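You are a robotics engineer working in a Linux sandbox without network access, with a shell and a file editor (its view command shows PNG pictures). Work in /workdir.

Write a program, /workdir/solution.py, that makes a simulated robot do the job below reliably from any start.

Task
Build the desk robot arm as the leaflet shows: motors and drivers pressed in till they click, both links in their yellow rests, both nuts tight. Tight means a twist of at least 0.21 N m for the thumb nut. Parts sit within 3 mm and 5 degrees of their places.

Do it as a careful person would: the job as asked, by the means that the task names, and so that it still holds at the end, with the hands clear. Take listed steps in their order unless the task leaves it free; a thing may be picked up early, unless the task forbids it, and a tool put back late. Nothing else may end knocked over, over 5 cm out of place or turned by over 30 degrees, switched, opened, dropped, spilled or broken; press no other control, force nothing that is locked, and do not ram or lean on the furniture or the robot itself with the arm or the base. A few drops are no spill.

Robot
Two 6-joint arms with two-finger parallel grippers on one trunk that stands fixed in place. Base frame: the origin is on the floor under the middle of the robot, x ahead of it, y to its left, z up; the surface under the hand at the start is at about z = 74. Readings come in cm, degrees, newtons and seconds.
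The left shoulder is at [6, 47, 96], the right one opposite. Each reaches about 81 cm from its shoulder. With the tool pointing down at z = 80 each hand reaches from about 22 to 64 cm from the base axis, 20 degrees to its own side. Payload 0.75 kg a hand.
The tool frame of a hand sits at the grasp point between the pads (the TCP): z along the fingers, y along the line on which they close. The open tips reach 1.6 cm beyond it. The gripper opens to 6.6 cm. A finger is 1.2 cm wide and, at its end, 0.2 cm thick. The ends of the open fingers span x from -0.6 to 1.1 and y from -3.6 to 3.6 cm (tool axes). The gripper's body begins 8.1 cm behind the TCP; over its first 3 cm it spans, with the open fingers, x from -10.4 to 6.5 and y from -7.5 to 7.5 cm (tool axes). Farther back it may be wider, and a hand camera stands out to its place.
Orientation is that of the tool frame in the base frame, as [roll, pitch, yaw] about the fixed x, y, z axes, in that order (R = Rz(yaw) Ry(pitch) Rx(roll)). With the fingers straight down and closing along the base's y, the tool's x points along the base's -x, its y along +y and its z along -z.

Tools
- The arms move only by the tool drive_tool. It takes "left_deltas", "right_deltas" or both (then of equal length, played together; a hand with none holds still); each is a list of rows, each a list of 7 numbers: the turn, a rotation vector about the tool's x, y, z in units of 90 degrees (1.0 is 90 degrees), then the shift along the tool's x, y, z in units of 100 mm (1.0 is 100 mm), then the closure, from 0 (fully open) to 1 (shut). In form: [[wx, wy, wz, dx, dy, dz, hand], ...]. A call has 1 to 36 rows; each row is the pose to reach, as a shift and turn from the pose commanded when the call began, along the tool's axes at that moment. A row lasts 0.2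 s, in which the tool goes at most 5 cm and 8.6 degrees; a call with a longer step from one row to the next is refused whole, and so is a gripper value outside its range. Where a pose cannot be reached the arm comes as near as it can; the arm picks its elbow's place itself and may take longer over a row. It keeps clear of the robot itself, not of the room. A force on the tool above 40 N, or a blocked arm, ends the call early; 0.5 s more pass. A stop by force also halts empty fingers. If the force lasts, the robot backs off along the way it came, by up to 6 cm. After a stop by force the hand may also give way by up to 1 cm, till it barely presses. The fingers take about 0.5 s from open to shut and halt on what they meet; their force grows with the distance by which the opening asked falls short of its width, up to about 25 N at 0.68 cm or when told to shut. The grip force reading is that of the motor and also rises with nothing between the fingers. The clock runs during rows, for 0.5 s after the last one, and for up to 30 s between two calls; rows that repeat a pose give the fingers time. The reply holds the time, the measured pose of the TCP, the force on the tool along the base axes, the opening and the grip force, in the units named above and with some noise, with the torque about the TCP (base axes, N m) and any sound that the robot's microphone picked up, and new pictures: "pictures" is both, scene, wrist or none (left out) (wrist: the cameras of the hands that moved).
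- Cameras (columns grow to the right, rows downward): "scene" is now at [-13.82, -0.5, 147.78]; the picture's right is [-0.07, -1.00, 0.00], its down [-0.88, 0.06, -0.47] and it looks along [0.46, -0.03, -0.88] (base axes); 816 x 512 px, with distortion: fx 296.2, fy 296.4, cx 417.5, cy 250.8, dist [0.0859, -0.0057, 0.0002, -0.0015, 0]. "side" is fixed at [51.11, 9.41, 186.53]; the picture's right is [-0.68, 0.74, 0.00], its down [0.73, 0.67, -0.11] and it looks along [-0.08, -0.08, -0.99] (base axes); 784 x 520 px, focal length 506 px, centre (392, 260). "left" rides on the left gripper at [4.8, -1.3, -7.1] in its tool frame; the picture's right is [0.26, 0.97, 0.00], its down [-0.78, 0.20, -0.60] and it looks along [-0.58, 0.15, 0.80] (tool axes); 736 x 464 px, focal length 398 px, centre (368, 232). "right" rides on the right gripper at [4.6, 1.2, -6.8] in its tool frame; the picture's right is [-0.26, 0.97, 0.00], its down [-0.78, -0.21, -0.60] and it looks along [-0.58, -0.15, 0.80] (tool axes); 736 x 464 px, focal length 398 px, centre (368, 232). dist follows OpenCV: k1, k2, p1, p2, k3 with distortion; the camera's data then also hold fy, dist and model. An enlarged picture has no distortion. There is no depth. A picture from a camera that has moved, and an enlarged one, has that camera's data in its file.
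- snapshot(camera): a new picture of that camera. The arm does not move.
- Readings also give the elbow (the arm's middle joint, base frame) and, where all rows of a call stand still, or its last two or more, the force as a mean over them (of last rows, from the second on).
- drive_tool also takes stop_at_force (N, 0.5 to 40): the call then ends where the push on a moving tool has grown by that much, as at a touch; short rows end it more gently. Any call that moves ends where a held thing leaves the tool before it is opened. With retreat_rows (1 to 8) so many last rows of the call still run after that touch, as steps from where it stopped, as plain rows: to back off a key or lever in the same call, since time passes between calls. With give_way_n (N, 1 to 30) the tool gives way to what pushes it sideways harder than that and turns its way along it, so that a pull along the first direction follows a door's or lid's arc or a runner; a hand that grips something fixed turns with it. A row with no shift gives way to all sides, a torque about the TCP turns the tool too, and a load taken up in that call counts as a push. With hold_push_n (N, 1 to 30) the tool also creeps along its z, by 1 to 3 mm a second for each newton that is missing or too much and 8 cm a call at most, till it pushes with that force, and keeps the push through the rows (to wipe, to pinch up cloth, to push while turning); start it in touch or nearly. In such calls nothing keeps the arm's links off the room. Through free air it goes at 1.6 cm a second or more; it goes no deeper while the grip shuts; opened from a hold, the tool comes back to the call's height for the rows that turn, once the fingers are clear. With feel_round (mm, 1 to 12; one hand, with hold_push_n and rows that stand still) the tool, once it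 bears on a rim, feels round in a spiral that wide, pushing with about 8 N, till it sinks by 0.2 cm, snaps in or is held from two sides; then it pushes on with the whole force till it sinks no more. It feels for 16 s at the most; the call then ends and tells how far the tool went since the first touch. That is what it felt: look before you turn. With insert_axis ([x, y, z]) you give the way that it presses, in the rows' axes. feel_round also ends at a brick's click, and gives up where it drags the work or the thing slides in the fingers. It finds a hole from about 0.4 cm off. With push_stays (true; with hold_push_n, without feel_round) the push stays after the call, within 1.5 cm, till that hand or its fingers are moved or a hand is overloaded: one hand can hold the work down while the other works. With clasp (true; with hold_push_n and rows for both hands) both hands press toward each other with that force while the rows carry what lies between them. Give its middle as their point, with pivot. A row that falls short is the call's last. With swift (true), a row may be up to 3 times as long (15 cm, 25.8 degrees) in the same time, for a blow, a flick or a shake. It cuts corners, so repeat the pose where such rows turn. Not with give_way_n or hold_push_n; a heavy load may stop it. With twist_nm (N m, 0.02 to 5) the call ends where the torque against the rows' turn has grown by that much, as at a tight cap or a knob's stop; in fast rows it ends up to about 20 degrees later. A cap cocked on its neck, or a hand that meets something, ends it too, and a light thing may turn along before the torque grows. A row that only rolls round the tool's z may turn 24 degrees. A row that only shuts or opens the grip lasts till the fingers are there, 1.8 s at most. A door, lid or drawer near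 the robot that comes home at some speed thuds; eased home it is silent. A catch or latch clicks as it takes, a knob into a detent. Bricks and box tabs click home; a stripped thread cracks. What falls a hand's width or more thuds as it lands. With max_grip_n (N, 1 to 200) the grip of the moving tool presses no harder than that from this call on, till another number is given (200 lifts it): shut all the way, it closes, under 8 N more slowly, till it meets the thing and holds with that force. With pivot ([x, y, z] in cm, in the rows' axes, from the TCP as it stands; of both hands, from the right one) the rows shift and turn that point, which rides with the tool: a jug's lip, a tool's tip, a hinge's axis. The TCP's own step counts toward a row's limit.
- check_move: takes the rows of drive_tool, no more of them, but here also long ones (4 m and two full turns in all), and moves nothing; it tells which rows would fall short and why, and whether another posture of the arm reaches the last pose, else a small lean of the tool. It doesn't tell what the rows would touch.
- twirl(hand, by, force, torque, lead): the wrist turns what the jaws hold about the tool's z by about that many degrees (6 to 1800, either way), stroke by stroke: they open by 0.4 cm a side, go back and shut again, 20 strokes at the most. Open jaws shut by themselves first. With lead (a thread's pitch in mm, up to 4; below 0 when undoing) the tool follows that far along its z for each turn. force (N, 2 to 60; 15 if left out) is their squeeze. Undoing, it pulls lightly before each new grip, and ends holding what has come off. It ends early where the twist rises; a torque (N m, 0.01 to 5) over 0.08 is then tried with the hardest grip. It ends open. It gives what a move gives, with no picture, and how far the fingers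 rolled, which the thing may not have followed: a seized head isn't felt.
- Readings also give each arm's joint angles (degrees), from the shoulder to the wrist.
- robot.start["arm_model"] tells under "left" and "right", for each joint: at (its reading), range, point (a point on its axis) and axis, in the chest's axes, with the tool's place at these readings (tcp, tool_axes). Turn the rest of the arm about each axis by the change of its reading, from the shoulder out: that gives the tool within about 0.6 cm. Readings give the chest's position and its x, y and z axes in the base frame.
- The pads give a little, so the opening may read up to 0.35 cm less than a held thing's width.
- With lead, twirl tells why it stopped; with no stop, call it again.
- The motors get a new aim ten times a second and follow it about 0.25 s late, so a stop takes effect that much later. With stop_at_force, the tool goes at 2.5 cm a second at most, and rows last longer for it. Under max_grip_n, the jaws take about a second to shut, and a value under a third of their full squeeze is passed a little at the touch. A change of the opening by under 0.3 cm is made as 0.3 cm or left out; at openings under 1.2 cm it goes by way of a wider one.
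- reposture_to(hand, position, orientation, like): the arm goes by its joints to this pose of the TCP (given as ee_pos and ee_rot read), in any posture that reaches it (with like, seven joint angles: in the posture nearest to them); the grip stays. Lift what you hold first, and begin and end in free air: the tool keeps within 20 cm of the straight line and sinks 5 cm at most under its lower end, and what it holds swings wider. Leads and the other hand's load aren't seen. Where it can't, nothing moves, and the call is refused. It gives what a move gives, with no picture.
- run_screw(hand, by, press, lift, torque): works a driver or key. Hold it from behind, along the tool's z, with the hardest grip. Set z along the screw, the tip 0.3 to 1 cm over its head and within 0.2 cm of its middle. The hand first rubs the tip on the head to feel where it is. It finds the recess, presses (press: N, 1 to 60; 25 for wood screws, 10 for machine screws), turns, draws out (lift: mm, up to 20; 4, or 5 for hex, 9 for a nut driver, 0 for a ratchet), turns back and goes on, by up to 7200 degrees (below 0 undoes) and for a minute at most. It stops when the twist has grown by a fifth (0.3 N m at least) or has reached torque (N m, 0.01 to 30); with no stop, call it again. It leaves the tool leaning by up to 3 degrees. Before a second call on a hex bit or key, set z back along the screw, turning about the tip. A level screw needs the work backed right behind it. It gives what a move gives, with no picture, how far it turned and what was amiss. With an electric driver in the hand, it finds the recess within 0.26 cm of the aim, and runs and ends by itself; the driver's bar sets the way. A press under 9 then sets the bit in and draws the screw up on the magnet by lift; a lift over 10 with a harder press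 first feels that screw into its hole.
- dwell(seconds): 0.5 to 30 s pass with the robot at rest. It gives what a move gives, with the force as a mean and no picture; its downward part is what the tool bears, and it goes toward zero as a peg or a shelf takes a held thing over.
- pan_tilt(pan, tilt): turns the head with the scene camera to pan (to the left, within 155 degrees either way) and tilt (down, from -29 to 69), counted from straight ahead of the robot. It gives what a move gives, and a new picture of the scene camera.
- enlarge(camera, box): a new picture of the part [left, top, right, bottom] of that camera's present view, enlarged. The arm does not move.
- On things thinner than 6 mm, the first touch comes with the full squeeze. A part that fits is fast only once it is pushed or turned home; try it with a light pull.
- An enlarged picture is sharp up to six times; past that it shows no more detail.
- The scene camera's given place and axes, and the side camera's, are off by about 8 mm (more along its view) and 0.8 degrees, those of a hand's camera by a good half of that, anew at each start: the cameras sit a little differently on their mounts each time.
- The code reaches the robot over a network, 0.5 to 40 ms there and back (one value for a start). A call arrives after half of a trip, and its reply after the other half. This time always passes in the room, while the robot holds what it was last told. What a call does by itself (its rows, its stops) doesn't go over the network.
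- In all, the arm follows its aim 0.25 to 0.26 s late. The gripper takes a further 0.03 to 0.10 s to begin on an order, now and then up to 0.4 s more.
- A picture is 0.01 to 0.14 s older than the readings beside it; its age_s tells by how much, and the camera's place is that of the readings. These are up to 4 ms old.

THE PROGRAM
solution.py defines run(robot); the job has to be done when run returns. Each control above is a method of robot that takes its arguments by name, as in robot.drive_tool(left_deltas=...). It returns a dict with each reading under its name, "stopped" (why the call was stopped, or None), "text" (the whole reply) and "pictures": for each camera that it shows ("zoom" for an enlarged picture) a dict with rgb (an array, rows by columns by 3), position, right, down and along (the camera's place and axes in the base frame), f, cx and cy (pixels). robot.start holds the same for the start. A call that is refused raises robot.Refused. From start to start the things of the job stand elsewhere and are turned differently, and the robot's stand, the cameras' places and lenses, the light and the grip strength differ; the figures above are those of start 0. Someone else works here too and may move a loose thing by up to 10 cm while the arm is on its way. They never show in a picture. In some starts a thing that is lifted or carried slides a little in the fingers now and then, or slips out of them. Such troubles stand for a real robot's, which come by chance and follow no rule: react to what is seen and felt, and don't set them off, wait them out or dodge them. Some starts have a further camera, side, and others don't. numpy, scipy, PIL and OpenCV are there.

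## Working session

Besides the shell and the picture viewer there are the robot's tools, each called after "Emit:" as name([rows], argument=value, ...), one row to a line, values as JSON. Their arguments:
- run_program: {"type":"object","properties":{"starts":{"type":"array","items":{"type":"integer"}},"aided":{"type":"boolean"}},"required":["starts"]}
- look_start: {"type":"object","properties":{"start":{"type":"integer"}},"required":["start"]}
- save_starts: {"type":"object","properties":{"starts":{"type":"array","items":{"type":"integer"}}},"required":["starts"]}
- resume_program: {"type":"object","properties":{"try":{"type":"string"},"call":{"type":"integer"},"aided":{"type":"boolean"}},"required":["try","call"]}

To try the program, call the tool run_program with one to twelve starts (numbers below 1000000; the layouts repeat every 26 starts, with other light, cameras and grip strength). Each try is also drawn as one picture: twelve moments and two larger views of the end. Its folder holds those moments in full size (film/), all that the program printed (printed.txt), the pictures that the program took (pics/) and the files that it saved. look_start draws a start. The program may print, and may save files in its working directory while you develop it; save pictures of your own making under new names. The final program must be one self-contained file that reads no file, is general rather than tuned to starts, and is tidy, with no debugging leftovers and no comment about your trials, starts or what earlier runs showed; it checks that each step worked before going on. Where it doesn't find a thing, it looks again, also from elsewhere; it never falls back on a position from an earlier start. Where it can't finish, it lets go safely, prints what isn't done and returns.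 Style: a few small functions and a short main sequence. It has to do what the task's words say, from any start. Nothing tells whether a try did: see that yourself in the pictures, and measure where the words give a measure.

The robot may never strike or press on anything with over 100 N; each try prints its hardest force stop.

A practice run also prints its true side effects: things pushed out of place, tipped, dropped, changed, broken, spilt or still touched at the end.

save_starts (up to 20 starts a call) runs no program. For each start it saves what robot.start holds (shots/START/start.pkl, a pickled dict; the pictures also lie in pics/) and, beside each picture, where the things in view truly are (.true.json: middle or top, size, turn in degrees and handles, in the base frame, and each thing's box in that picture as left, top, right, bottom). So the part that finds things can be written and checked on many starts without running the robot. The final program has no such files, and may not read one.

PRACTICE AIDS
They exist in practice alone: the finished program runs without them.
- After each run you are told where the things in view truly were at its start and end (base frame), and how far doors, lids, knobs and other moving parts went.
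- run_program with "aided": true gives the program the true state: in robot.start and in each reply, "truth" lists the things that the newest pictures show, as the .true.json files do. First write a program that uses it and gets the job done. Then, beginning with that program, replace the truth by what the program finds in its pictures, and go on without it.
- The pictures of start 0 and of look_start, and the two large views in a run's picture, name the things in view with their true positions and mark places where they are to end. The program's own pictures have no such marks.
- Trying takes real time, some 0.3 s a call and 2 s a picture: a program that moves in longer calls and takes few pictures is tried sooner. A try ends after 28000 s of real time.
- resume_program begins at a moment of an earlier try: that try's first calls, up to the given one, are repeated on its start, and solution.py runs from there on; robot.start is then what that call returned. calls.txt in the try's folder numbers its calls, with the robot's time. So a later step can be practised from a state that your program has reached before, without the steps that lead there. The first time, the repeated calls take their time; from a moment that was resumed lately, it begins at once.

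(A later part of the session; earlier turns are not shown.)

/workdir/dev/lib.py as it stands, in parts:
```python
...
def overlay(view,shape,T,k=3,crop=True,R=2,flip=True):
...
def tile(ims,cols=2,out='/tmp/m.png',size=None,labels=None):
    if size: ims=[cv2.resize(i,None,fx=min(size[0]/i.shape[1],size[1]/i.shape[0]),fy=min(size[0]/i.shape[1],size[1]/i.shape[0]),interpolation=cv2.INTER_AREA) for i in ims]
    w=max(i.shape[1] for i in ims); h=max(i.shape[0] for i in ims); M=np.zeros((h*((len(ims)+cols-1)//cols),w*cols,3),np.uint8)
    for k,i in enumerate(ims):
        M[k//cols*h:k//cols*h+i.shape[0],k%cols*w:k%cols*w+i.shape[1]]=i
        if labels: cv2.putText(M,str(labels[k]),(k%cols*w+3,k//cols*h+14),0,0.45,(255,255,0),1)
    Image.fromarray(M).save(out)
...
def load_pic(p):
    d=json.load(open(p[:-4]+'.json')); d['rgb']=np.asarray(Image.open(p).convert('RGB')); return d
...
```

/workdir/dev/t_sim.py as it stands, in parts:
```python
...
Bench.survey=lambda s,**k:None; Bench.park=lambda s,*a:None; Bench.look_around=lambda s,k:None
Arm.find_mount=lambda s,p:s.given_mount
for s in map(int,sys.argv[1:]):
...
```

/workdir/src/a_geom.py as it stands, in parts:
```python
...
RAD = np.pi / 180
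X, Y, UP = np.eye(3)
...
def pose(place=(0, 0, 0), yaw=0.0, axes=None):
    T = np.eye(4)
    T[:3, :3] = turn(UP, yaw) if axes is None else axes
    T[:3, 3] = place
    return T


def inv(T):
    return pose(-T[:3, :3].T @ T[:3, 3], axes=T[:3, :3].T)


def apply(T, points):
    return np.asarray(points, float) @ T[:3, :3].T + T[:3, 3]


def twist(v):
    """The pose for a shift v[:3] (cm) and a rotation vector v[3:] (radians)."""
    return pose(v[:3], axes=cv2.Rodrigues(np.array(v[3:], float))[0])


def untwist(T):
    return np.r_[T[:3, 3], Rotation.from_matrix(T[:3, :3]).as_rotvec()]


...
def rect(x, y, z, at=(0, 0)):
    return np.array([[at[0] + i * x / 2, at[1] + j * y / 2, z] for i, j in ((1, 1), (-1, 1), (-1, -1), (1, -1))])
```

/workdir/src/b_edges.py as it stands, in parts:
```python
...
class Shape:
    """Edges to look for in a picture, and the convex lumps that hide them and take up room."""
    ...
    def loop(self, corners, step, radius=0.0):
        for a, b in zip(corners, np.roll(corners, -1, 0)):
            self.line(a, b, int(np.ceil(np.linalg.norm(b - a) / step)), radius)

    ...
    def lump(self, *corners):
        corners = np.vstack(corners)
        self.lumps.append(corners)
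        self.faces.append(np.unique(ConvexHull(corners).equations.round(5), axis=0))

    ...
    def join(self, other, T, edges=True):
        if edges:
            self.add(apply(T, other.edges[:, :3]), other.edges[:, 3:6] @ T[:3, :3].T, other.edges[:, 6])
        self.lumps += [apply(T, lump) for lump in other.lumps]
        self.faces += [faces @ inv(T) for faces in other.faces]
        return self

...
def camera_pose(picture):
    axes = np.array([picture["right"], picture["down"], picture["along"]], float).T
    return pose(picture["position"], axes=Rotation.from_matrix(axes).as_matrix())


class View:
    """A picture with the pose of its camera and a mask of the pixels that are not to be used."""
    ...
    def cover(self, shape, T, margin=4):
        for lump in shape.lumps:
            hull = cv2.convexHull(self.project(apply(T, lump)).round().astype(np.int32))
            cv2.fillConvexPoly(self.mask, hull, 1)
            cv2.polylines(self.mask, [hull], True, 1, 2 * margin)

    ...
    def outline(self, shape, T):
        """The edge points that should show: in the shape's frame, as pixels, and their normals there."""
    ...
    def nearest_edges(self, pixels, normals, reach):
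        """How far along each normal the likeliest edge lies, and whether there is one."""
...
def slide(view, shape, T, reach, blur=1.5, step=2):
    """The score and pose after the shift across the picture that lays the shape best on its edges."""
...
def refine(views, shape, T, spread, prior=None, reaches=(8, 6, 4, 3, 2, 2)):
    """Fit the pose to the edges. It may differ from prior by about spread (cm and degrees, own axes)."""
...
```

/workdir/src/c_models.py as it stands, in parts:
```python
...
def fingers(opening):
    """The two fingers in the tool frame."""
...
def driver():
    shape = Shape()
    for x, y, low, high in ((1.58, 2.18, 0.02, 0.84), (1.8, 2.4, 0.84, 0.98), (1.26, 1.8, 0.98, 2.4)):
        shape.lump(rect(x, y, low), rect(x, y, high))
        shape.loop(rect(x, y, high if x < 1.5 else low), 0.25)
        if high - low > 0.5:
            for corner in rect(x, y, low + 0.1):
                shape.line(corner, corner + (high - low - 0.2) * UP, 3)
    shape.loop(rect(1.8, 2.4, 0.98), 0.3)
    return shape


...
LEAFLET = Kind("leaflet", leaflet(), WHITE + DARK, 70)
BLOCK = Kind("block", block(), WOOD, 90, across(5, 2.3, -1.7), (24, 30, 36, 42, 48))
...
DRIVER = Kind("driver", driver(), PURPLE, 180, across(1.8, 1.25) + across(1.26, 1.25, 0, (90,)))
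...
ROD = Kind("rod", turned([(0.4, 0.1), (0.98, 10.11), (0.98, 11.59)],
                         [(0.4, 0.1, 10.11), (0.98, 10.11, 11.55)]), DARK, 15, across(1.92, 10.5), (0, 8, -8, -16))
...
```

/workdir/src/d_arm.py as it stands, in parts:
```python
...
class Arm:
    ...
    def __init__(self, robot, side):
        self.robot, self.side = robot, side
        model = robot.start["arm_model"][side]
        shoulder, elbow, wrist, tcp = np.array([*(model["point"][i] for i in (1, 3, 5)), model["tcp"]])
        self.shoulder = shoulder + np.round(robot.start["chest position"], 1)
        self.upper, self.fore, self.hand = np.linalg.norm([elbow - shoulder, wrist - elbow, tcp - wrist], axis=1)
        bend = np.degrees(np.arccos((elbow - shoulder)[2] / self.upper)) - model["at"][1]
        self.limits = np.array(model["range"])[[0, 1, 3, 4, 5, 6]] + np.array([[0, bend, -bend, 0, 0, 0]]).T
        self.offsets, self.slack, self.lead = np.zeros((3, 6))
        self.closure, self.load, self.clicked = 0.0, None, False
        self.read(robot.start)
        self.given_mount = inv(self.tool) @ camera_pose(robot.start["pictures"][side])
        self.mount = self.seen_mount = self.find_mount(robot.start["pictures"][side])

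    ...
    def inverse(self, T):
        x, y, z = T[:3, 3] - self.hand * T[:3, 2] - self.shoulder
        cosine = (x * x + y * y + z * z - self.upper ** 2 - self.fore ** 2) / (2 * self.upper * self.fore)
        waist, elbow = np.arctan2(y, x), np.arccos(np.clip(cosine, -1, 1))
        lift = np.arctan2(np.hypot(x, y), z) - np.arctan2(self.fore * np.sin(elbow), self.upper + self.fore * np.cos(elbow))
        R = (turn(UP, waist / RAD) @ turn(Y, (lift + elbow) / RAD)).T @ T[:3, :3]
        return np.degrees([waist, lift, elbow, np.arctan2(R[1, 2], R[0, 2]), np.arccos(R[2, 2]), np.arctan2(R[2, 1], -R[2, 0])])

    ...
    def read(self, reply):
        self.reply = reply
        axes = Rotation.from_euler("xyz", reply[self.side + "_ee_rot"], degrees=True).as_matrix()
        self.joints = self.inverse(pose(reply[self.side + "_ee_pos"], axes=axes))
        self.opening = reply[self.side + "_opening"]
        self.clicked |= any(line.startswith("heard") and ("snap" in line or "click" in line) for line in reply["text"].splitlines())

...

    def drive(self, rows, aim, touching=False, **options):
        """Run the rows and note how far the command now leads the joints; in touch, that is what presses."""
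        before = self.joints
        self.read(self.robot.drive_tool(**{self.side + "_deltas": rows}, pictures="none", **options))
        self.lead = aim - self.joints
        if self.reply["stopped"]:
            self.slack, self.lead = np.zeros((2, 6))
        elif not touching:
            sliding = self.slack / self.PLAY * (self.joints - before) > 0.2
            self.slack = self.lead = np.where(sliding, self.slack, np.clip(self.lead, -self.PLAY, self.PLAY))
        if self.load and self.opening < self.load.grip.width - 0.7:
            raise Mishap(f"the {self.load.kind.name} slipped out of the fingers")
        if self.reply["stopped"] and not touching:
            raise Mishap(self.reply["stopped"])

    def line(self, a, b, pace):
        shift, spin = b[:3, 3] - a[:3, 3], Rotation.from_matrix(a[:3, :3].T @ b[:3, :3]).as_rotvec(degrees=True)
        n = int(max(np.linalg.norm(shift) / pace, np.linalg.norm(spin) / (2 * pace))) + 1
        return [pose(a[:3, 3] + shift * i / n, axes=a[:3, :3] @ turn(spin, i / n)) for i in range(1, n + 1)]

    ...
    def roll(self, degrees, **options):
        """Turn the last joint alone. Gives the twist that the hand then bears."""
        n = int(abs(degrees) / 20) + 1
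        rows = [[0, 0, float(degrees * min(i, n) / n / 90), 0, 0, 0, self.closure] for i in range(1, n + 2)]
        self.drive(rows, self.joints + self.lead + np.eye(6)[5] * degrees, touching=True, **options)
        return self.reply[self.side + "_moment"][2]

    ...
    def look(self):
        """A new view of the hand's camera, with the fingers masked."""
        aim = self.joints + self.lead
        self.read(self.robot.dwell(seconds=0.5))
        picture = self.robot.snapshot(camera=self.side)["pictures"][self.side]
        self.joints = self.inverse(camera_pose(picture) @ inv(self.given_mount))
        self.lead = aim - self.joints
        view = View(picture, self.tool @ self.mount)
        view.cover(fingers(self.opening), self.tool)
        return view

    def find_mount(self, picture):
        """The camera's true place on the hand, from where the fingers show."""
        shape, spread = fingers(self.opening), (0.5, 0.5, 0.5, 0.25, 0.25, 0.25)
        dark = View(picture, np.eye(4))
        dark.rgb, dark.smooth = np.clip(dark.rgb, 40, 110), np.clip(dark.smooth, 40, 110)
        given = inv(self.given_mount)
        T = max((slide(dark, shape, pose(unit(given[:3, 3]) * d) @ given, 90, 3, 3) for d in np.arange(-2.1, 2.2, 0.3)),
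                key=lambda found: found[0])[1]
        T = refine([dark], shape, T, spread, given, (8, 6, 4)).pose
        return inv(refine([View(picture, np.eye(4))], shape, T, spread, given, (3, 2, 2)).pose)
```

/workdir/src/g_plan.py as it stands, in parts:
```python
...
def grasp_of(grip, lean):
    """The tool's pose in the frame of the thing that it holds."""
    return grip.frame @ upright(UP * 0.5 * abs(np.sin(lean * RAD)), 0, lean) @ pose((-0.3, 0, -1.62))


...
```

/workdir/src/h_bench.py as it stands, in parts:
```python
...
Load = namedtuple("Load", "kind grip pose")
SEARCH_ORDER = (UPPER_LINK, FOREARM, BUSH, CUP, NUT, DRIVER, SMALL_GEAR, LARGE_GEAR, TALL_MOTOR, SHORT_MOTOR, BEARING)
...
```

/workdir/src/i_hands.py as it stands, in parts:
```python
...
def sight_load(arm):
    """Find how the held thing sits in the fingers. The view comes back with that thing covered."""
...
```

View /tmp/m.png

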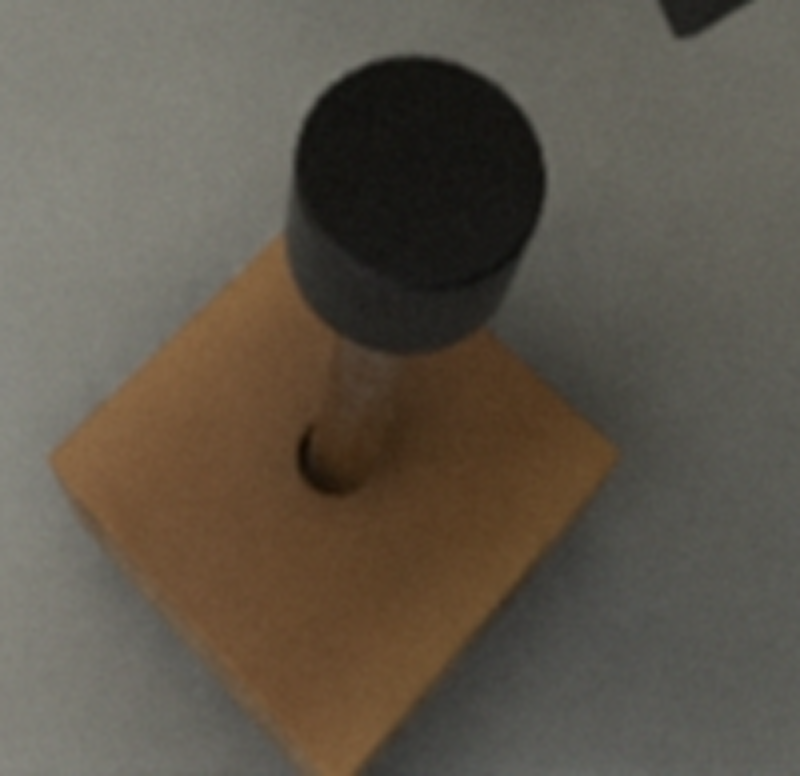

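```bash
cd /workdir; cp -r src /tmp/src_1030; python3 - <<'EOF'
import re
def sub(f,a,b,n=1):
    s=open(f).read(); assert s.count(a)>=1,(f,a); open(f,'w').write(s.replace(a,b) if n==0 else s.replace(a,b,n))
f='src/d_arm.py'
sub(f,'def drive(self, rows, aim, touching=False, **options):','def drive(self, rows, aim, touching=False, pictures="none", **options):')
sub(f,'{self.side + "_deltas": rows}, pictures="none", **options))','{self.side + "_deltas": rows}, pictures=pictures, **options))')
sub(f,'''        aim = self.joints + self.lead
        self.read(self.robot.dwell(seconds=0.5))
        picture = self.robot.snapshot(camera=self.side)["pictures"][self.side]
        self.joints = self.inverse(camera_pose(picture) @ inv(self.given_mount))
        self.lead = aim - self.joints
        view = View(picture, self.tool @ self.mount)
''','''        self.drive([[0, 0, 0, 0, 0, 0, self.closure]], self.joints + self.lead, touching=True, pictures="wrist")
        view = View(self.reply["pictures"][self.side], self.tool @ self.mount)
''')
sub(f,'''        self.given_mount = inv(self.tool) @ camera_pose(robot.start["pictures"][side])
''','')
sub(f,'given = inv(self.given_mount)','given = inv(camera_pose(picture)) @ self.tool')
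sub('dev/t_sim.py','Arm.find_mount=lambda s,p:s.given_mount','Arm.find_mount=lambda s,p:inv(s.tool)@camera_pose(p)')
EOF
cat > dev/t_load.py <<'EOF'
"""t_load.py KIND runs...: refit held parts in the pictures of old runs"""
exec(open('/workdir/dev/lib.py').read())
KINDS = {k.name: k for k in SEARCH_ORDER + (LEAFLET,BLOCK,ROD)}
def cases(run,name):
    snaps=[int(l.split()[0]) for l in open(f'{run}/calls.txt') if 'snapshot' in l]
    fs=sorted([f for f in glob.glob(f'{run}/pics/*.png') if f.endswith(('left.png','right.png')) and '/000_' not in f],key=lambda f:int(f.split('/')[-1].split('_')[0]))
    pic=dict(zip(snaps,fs)); S=pickle.load(open(f'{run}/state_cup.pkl','rb')); cur=None
    for l in open(f'{run}/log.txt'):
        w=l.split()
        if len(w)>2 and w[2]=='take':
            k=[i for i,x in enumerate(w) if x in('left','right')][0]; cur=(' '.join(w[3:k]),w[k],int(w[k+1])); first=True
        if len(w)>2 and w[2]=='load' and cur[0]==name:
            yield int(w[0]),pic[int(w[0])],[a for a in S['arms'] if a['side']==cur[1]][0]['mount'],cur[2],first,' '.join(w[3:]); first=False
class Stub:
    tool=np.eye(4)
    def look(s):
        v=View(s.pic,s.mount); v.cover(fingers(s.load.grip.width-.15),s.tool); s.view=View(s.pic,s.mount); s.view.mask=v.mask.copy(); return v
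res={}
def note(*a): res['l']=a
if __name__=='__main__':
    kind=KINDS[sys.argv[1]]; ims=[]; labs=[]
    for run in sys.argv[2:]:
        for call,f,mount,lean,first,old in cases(run,kind.name):
            a=Stub(); a.pic=load_pic(f); a.mount=mount; out=[]
            for grip in (kind.grips if first else [best]):
                a.load=Load(kind,grip,inv(grasp_of(grip,lean))); sight_load(a); out.append((res['l'][1],res['l'],grip,a.load,a.view))
            _,l,best,load,view=max(out,key=lambda o:o[0])
            print(run[-7:],call,best.width,'%.2f'%l[1],l[2],l[3],'| old',old)
            ims.append(overlay(view,kind.shape,load.pose,k=3,crop=14)); labs.append('%d %.2f %.0f'%(call,l[1],l[3][4]))
    tile(ims[::max(1,len(ims)//24)][:24],6,size=(300,400),labels=labs[::max(1,len(ims)//24)])
EOF
python3 - <<'EOF'
def sub(f,a,b,n=1):
    s=open(f).read(); assert s.count(a)>=1,(f,a); open(f,'w').write(s.replace(a,b,n))
sub('/workdir/src/c_models.py','''    for x, y, low, high in ((1.58, 2.18, 0.02, 0.84), (1.8, 2.4, 0.84, 0.98), (1.26, 1.8, 0.98, 2.4)):
        shape.lump(rect(x, y, low), rect(x, y, high))
        shape.loop(rect(x, y, high if x < 1.5 else low), 0.25)
        if high - low > 0.5:
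            for corner in rect(x, y, low + 0.1):
                shape.line(corner, corner + (high - low - 0.2) * UP, 3)
    shape.loop(rect(1.8, 2.4, 0.98), 0.3)
''','''    for x, y, low, high in ((1.58, 2.18, 0.02, 0.84), (1.8, 2.4, 0.84, 0.98), (1.26, 1.8, 0.98, 2.4)):
        shape.lump(rect(x, y, low), rect(x, y, high))
    for x, y, z in ((1.58, 2.18, 0.02), (1.8, 2.4, 0.84), (1.8, 2.4, 0.98)):
        shape.loop(rect(x, y, z), 0.25)
    for x in np.arange(-2, 3) * 0.28:
        shape.loop(rect(0.14, 1.8, 2.4, (x, 0)), 0.4)
        for corner in rect(0.14, 1.8, 1.3, (x, 0)):
            shape.line(corner, corner + 1.1 * UP, 2)
''')
EOF
python3 dev/t_load.py driver runs/027_start{18,8,12}
```

```text
start18 352 1.26 0.59 93 [-0.1   0.02  0.05 -0.01 16.25 -0.78] | old 0.65 60 [-0.1 0.03 -0.04 0.08 16.36 -0.66]
start18 357 1.26 0.61 92 [-0.05  0.02  0.07  0.17 -0.48 -0.99] | old 0.68 56 [ 0.05 0. 0.03 -0.02 -16.83 0.2 ]
start18 385 1.26 0.64 90 [-0.09  0.02  0.07 -0.08  0.06 -1.26] | old 0.62 56 [-0.11 0.01 -0.04 0.03 0.19 -0.73]
start18 399 1.26 0.67 91 [ -0.17   0.02   0.36   0.05 -12.91  -0.28] | old 0.71 52 [ -0.06 0.01 0.11 -0.09 -15.53 0.52]
start18 403 1.26 0.73 82 [  0.19   0.     0.1    0.05 -30.7    0.07] | old 0.75 53 [ -0.09 0.02 0.24 -0.14 -14.07 0.83]
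start18 413 1.26 0.64 92 [-0.14  0.03  0.09 -0.17  5.86 -0.03] | old 0.75 55 [-0.02 0. 0.07 0.01 -0.39 0.01]
start18 417 1.26 0.66 92 [ -0.06   0.02   0.27  -0.09 -14.64  -0.19] | old 0.74 53 [-0.04 -0. 0.08 0.07 -1.69 -0.01]
start18 422 1.26 0.70 92 [ -0.05   0.02   0.25   0.15 -14.95  -0.12] | old 0.72 54 [ 0.01 0. -0.02 0.03 -0.14 0.1 ]
start18 451 1.26 0.64 97 [-0.15  0.02 -0.04 -0.24 28.11 -1.03] | old 0.72 64 [-0.22 0.04 -0.18 -0.14 27.67 -0.75]
start18 457 1.26 0.61 89 [-0.02  0.02  0.13  0.16 -0.54 -0.44] | old 0.67 57 [ 0.17 -0. 0.12 -0.08 -26.58 0.4 ]
start18 486 1.26 0.61 88 [-0.08  0.02  0.12 -0.09  0.02 -1.05] | old 0.69 55 [ -0.18 0.03 0.16 -0.07 -13.95 0.26]
start18 491 1.26 0.64 89 [-0.1   0.02  0.16  0.3  -2.51  0.26] | old 0.71 52 [-0.02 0.01 0.03 -0.01 -1.69 0.12]
start18 521 1.26 0.64 91 [-0.11  0.02  0.07 -0.02 -0.09 -1.17] | old 0.66 59 [-0.1 0.02 -0.03 -0.02 -0.05 -0.42]
start18 532 1.26 0.68 93 [-0.06  0.03 -0.12 -0.07 15.52 -0.19] | old 0.76 55 [ -0.07 0.02 0.14 -0.35 -15.56 0.96]
start18 536 1.26 0.62 87 [ 0.02  0.02  0.16  0.05 -6.05 -0.33] | old 0.69 54 [ -0.08 0.01 0.22 -0.1 -14.18 0.54]
start18 546 1.26 0.68 94 [-0.11  0.03 -0.05 -0.05 17.48  0.06] | old 0.78 55 [-0.04 0. 0.11 0.25 -1.59 0.01]
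start18 550 1.26 0.74 91 [ -0.08   0.02   0.25   0.21 -15.18  -0.2 ] | old 0.80 55 [-0.04 -0. 0.11 0.13 -1.62 0. ]
start18 555 1.26 0.69 91 [ -0.05   0.02   0.19   0.18 -15.01  -0.27] | old 0.75 55 [ 0.01 0. -0.07 0. -0.06 0.03]
_start8 100 1.26 0.50 90 [-0.06  0.02  0.04  0.23 -0.76 -0.68] | old 0.55 64 [ 0.06 0.03 -0.1 -0.02 -0.39 -0.94]
_start8 446 1.26 0.70 88 [  0.07   0.02   0.2    0.   -14.23  -0.06] | old 0.65 57 [ 0.04 0. -0.07 0.32 0.14 -0.54]
_start8 462 1.26 0.71 86 [  0.12   0.     0.12   0.07 -21.67  -0.48] | old 0.84 48 [ -0.05 -0.02 0.06 0.2 -21.79 0.11]
_start8 486 1.8 0.85 78 [-0.21  0.02  0.34 -0.02 -3.39  0.09] | old 0.82 55 [ 0.08 0.02 0.02 0.12 1.17 -0.03]
_start8 497 1.8 0.83 78 [-0.2   0.01  0.33  0.03 -3.57  0.22] | old 0.91 57 [-0. 0.01 -0.07 0.02 13.18 0.39]
_start8 501 1.8 0.75 79 [ 0.05  0.01  0.1   0.04 -6.54  0.17] | old 0.84 55 [ 0.02 -0.01 -0.02 -0.05 -0.34 0.39]
_start8 514 1.8 0.82 78 [-0.2   0.02  0.32 -0.06 -3.56  0.29] | old 0.91 57 [-0.06 0.01 -0.02 -0.07 14.5 -0.33]
_start8 518 1.8 0.83 78 [-0.2   0.01  0.32 -0.09 -3.45  0.35] | old 0.90 60 [-0.11 0.01 -0.11 -0.12 25.46 -0.24]
_start8 523 1.8 0.82 78 [-0.18  0.03  0.3  -0.03 -4.05  0.24] | old 0.71 55 [ 0.09 0.02 0.09 0.04 -18.54 -0.19]
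_start8 555 1.8 0.83 78 [-0.21  0.    0.33 -0.15 -3.23  1.13] | old 0.84 55 [ 0.07 0.01 0. -0.18 1.38 0.87]
_start8 565 1.8 0.83 78 [-0.21 -0.    0.33 -0.11 -3.19  1.17] | old 0.79 56 [ 0. 0. -0. -0.02 -0.06 0.11]
_start8 569 1.8 0.81 78 [-0.21 -0.    0.32 -0.16 -3.22  1.1 ] | old 0.79 56 [-0. -0.01 -0. -0.15 0.11 0.15]
_start8 585 1.8 0.85 78 [-0.2  -0.    0.32 -0.16 -3.43  1.17] | old 0.80 56 [-0. 0.01 0.01 -0.11 -0.33 -0.06]
_start8 589 1.8 0.77 78 [ 0.04  0.01  0.1  -0.14 -6.11  1.17] | old 0.84 56 [ 0. 0. -0. -0.18 -0.03 -0.11]
_start8 608 1.8 0.90 78 [ 0.06  0.01  0.09 -0.12 -6.64  1.43] | old 0.79 61 [-0.09 0.01 -0.13 -0.06 25.19 0.15]
start12 100 1.26 0.63 94 [-0.08 -0.02 -0.1   0.19  1.34  0.3 ] | old 0.72 60 [ 0.01 0.01 -0.07 0.12 0.18 -0.77]
start12 121 1.8 0.78 94 [ -0.4   -0.02   0.12   0.01 -12.78  -0.31] | old 0.90 60 [ 0.01 0.02 -0.05 0.1 1.35 -0.01]
start12 346 1.26 0.53 85 [ 0.22 -0.    0.07  0.17 -0.85 -0.32] | old 0.70 53 [ 0.08 0.02 0.01 -0.23 -0.7 0.55]
start12 362 1.26 0.70 89 [  0.28  -0.01  -0.15   0.17 -22.59  -0.24] | old 0.73 52 [ 0.04 0. -0.17 -0.03 -21.97 -0.82]
start12 385 1.8 0.69 81 [ 0.01 -0.01  0.18  0.03 -4.12 -0.05] | old 0.87 55 [ 0.13 0.02 0. 0.26 1.68 -0.54]
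start12 404 1.8 0.68 80 [-0.03  0.    0.24  0.02 -5.1  -0.59] | old 0.67 55 [-0.04 -0.02 0.04 0.02 0.28 -0.17]
start12 408 1.8 0.68 81 [ 0.03 -0.02  0.    0.02 -4.62 -0.08] | old 0.82 55 [-0.02 -0. 0.02 0.03 0. -0.23]
start12 419 1.8 0.69 81 [-0.02  0.    0.23  0.   -5.05 -0.54] | old 0.73 55 [-0.03 -0.02 0.03 -0.11 0.32 0.01]
start12 423 1.8 0.70 81 [ 0.01 -0.01  0.18 -0.01 -4.18 -0.38] | old 0.78 55 [ 0.01 -0.01 -0.01 0.04 0.01 0.07]
start12 442 1.8 0.66 80 [ 0.02 -0.03  0.06 -0.03 -7.09 -0.47] | old 0.66 56 [-0.03 0.02 -0.01 0.11 5.5 -0.51]
start12 446 1.8 0.73 81 [-0.   -0.    0.05 -0.03 -5.04 -0.38] | old 0.91 55 [ 0.01 -0.01 -0.01 -0.08 0.03 0. ]
start12 463 1.8 0.70 80 [-0.02 -0.01  0.24  0.04 -5.03 -0.54] | old 0.73 55 [-0.03 -0.02 0.04 0.05 0.08 -0.22]
start12 467 1.8 0.72 81 [ 0.01 -0.01  0.02  0.03 -4.74 -0.45] | old 0.91 55 [-0.01 -0.01 0.02 0.09 -0.03 -0.45]
start12 486 1.8 0.70 80 [-0.01 -0.01  0.22  0.11 -4.91 -0.64] | old 0.71 55 [-0.02 -0. 0.02 0.03 0.22 0.12]
start12 490 1.8 0.73 81 [ 0.01 -0.01  0.03  0.05 -4.79 -0.42] | old 0.89 55 [ 0.01 -0.01 -0.01 -0.02 0.05 0.17]
start12 502 1.8 0.70 81 [ 0.01 -0.01  0.17  0.07 -3.77 -0.49] | old 0.67 55 [-0.02 -0. 0.02 0.11 0.24 0.13]
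start12 506 1.8 0.78 81 [ 0.04 -0.01  0.16  0.06 -4.33 -0.1 ] | old 0.85 55 [ 0.01 0.02 -0.01 0.15 -0.04 0.12]
start12 514 1.8 0.69 80 [-0.02 -0.01  0.23  0.04 -5.06 -0.7 ] | old 0.72 53 [-0.03 -0.01 0.03 0.09 0.13 0.08]
start12 518 1.8 0.70 81 [ 0.01 -0.01  0.03 -0.03 -4.84 -0.31] | old 0.87 53 [ 0. -0.01 -0. 0.02 0.06 0.21]
start12 535 1.8 0.75 81 [-0.02  0.02  0.24  0.04 -5.18 -0.94] | old 0.65 55 [-0.04 0.01 0.04 0.03 0.12 -0.49]
start12 539 1.8 0.72 81 [ 0.02 -0.01  0.02  0.06 -4.93 -0.47] | old 0.89 53 [ 0.01 -0.01 -0.01 0.06 -0.11 -0.08]
start12 550 1.8 0.64 81 [-0.02  0.01  0.23  0.02 -5.01 -0.8 ] | old 0.72 53 [-0.04 0. 0.04 0.03 0.23 -0.04]
start12 554 1.8 0.69 81 [ 0.02 -0.01  0.02  0.04 -4.7  -0.44] | old 0.89 53 [-0.02 0.01 0.01 0.14 0.07 -0.25]
start12 568 1.8 0.72 81 [-0.   -0.01  0.21  0.08 -5.01 -0.95] | old 0.59 66 [ 0. 0.04 -0.35 -0.05 27.95 -0.5 ]
```

View /tmp/m.png

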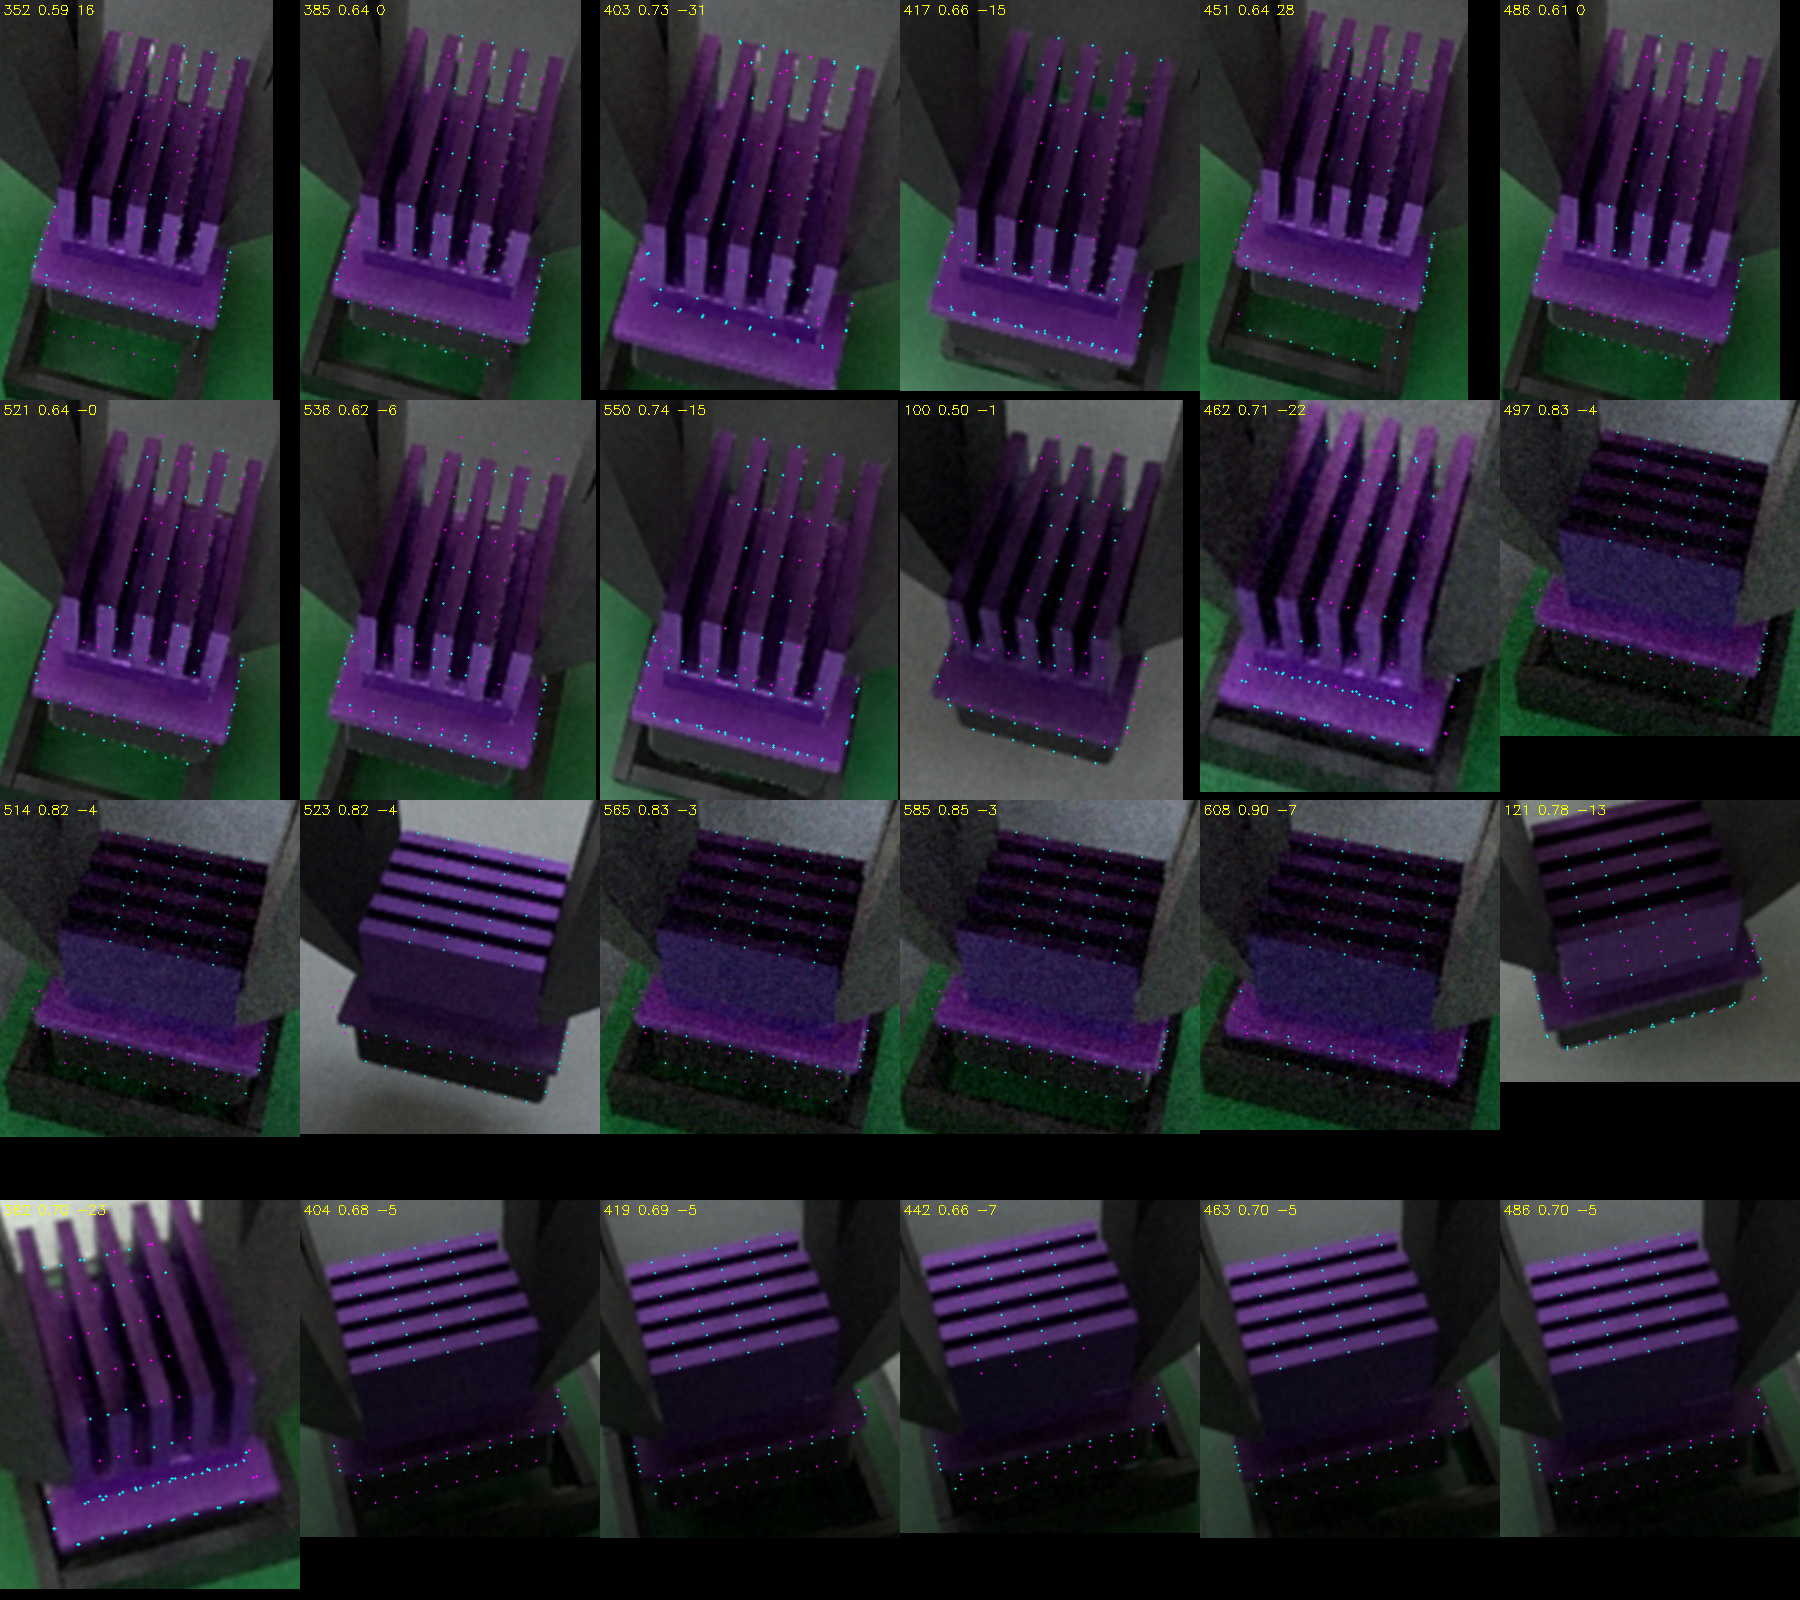

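```bash
cd /workdir; ls dev; cat > dev/id_dims.py <<'EOF'
"""refine dimensions of a part on pictures of old runs (held and on the table)"""
exec(open('/workdir/dev/t_load.py').read().split("if __name__")[0])
def gn(make,p0,sd,items,spread,reaches=(4,3,3,2,2,2,2)):
    p=np.array(p0,float); sd=np.array(sd,float); Ts=[T for v,T,pr in items]
    for reach in reaches:
        sh=make(p); D=[(make(p+1e-3*e).edges[:,:3]-sh.edges[:,:3])/1e-3 for e in np.eye(len(p))]; D=np.stack(D,-1)
        H=np.diag(1/sd**2); g=-(p-p0)/sd**2; keep_=[]; shares=[]
        for k,(view,_,prior) in enumerate(items):
            T=Ts[k]; pts,px,nr=view.outline(sh,T)
            idx=np.array([np.argmin(((sh.edges[:,:3]-q)**2).sum(1)) for q in pts])
            off,f=view.nearest_edges(px,nr,reach); seen=inv(view.camera)@T; loc=apply(seen,pts)
            pull=np.c_[nr,-(nr*loc[:,:2]).sum(1)/loc[:,2]]*view.focal/loc[:,2:]@seen[:3,:3]
            A=np.c_[pull,np.cross(pts,pull)][f]; B=np.einsum('nk,nkp->np',pull,D[idx])[f]; m=off[f]; w=1/(1+(2.5*m/reach)**2)
            K=np.diag(1/(np.array(spread)*[1,1,1,RAD,RAD,RAD])**2); dr=untwist(inv(prior)@T)
            AA=np.linalg.inv(A.T*w@A+K); a=A.T*w@m-K@dr; AB=A.T*w@B
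            H+=B.T*w@B-AB.T@AA@AB; g+=B.T*w@m-AB.T@AA@a; keep_.append((AA,a,AB)); shares.append((abs(m)<1).sum()/len(pts))
        dp=np.linalg.solve(H,g); p+=dp
        Ts=[T@twist(AA@(a-AB@dp)) for T,(AA,a,AB) in zip(Ts,keep_)]
        print(reach,np.round(p,3).tolist(),'%.2f'%np.mean(shares))
    return p,Ts
def make(p):
    t,pitch,L,top,foot,bx,by,b0,b1,px,py=p; s=Shape()
    for x,y,lo,hi in ((px,py,.02,b0),(bx,by,b0,b1),(4*pitch+t,L,b1,top)): s.lump(rect(x,y,lo),rect(x,y,hi))
    def loop(c,ns):
        for a,b,n in zip(c,np.roll(c,-1,0),ns*2): s.line(a,b,n)
    loop(rect(px,py,.02),[6,8]); loop(rect(bx,by,b0),[6,8]); loop(rect(bx,by,b1),[6,8]); loop(rect(4*pitch+t,L,b1),[5,6])
    for x in np.arange(-2,3)*pitch:
        loop(rect(t,L,top,(x,0)),[1,5])
        for c in rect(t,L,foot,(x,0)): s.line(c,c+(top-foot)*UP,2)
        if x<1.5*pitch:
            for y in (-L/2,L/2): s.line((x+t/2,y,foot),(x+pitch-t/2,y,foot),1)
    return s
if __name__=='__main__':
    items=[]; p0=[.14,.3,1.8,2.4,1.3,1.8,2.4,.84,.98,1.58,2.18]; sh=make(np.array(p0))
    for run in sorted(glob.glob('runs/027_start*')):
        for call,f,mount,lean,first,old in cases(run,'driver'):
            if not first and call not in (357,457,523): continue
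            best=None
            for grip in DRIVER.grips:
                a=Stub(); a.pic=load_pic(f); a.mount=mount; a.load=Load(DRIVER,grip,None); v=a.look(); G=inv(grasp_of(grip,lean))
                for dz in (-.1,0,.1):
                    fit=refine([v],sh,slide(v,sh,G@pose(UP*dz),12)[1],(.15,.15,.1,.5,.5,1.5),G,(4,3,2,2))
                    if best is None or fit.share>best[0]: best=(fit.share,v,fit.pose,G)
            print(run,call,'%.2f'%best[0],end='; ')
            if best[0]>.5: items.append(best[1:])
    p,Ts=gn(make,np.array(p0),[.05,.05,.1,.02,.2,.02,.1,.1,.1,.1,.1],items,(.2,.2,.12,.7,.7,1.5))
    tile([overlay(v,make(p),T,k=4,crop=8) for (v,_,_),T in zip(items,Ts)][:15],5,size=(380,460))
EOF
python3 dev/id_dims.py
```

```text
base_views.pkl
build.py
drv.py
fitparts.py
grid.py
hops.py
id_base.py
id_finger.py
ident.py
kin.py
layouts.py
lib.py
lib0.py
mont.py
parts_src.txt
rm.py
t_back.py
t_depth.py
t_drag.py
t_find.py
t_load.py
t_plan.py
t_sim.py
t_steer.py
t_take.py
runs/027_start10 106 0.87; runs/027_start10 296 0.70; runs/027_start10 351 0.72; runs/027_start11 93 0.79; runs/027_start11 113 0.79; runs/027_start11 647 0.83; runs/027_start11 702 0.77; runs/027_start12 100 0.66; runs/027_start12 121 0.81; runs/027_start12 346 0.69; runs/027_start12 385 0.69; runs/027_start14 409 0.73; runs/027_start14 481 0.77; runs/027_start18 352 0.65; runs/027_start18 357 0.76; runs/027_start18 385 0.70; runs/027_start18 451 0.62; runs/027_start18 457 0.78; runs/027_start18 486 0.65; runs/027_start18 521 0.72; runs/027_start20 98 0.74; runs/027_start20 121 0.74; runs/027_start20 361 0.71; runs/027_start20 405 0.96; runs/027_start20 433 0.87; runs/027_start20 453 0.76; runs/027_start24 110 0.69; runs/027_start24 309 0.62; runs/027_start24 350 0.76; runs/027_start8 100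 0.70; runs/027_start8 446 0.78; runs/027_start8 486 0.75; runs/027_start8 523 0.68; runs/027_start8 555 0.74; 4 [0.153, 0.31, 1.789, 2.382, 1.336, 1.826, 2.417, 0.882, 0.978, 1.604, 2.196] 0.72
3 [0.154, 0.312, 1.786, 2.38, 1.34, 1.828, 2.424, 0.895, 0.975, 1.604, 2.199] 0.86
3 [0.155, 0.312, 1.783, 2.38, 1.338, 1.829, 2.427, 0.9, 0.969, 1.602, 2.201] 0.88
2 [0.154, 0.312, 1.782, 2.383, 1.341, 1.828, 2.427, 0.908, 0.965, 1.593, 2.198] 0.88
2 [0.154, 0.312, 1.782, 2.382, 1.339, 1.829, 2.428, 0.91, 0.952, 1.592, 2.2] 0.87
2 [0.155, 0.313, 1.783, 2.38, 1.337, 1.831, 2.429, 0.909, 0.936, 1.591, 2.203] 0.88
2 [0.155, 0.313, 1.786, 2.378, 1.336, 1.831, 2.428, 0.907, 0.922, 1.59, 2.203] 0.89
```

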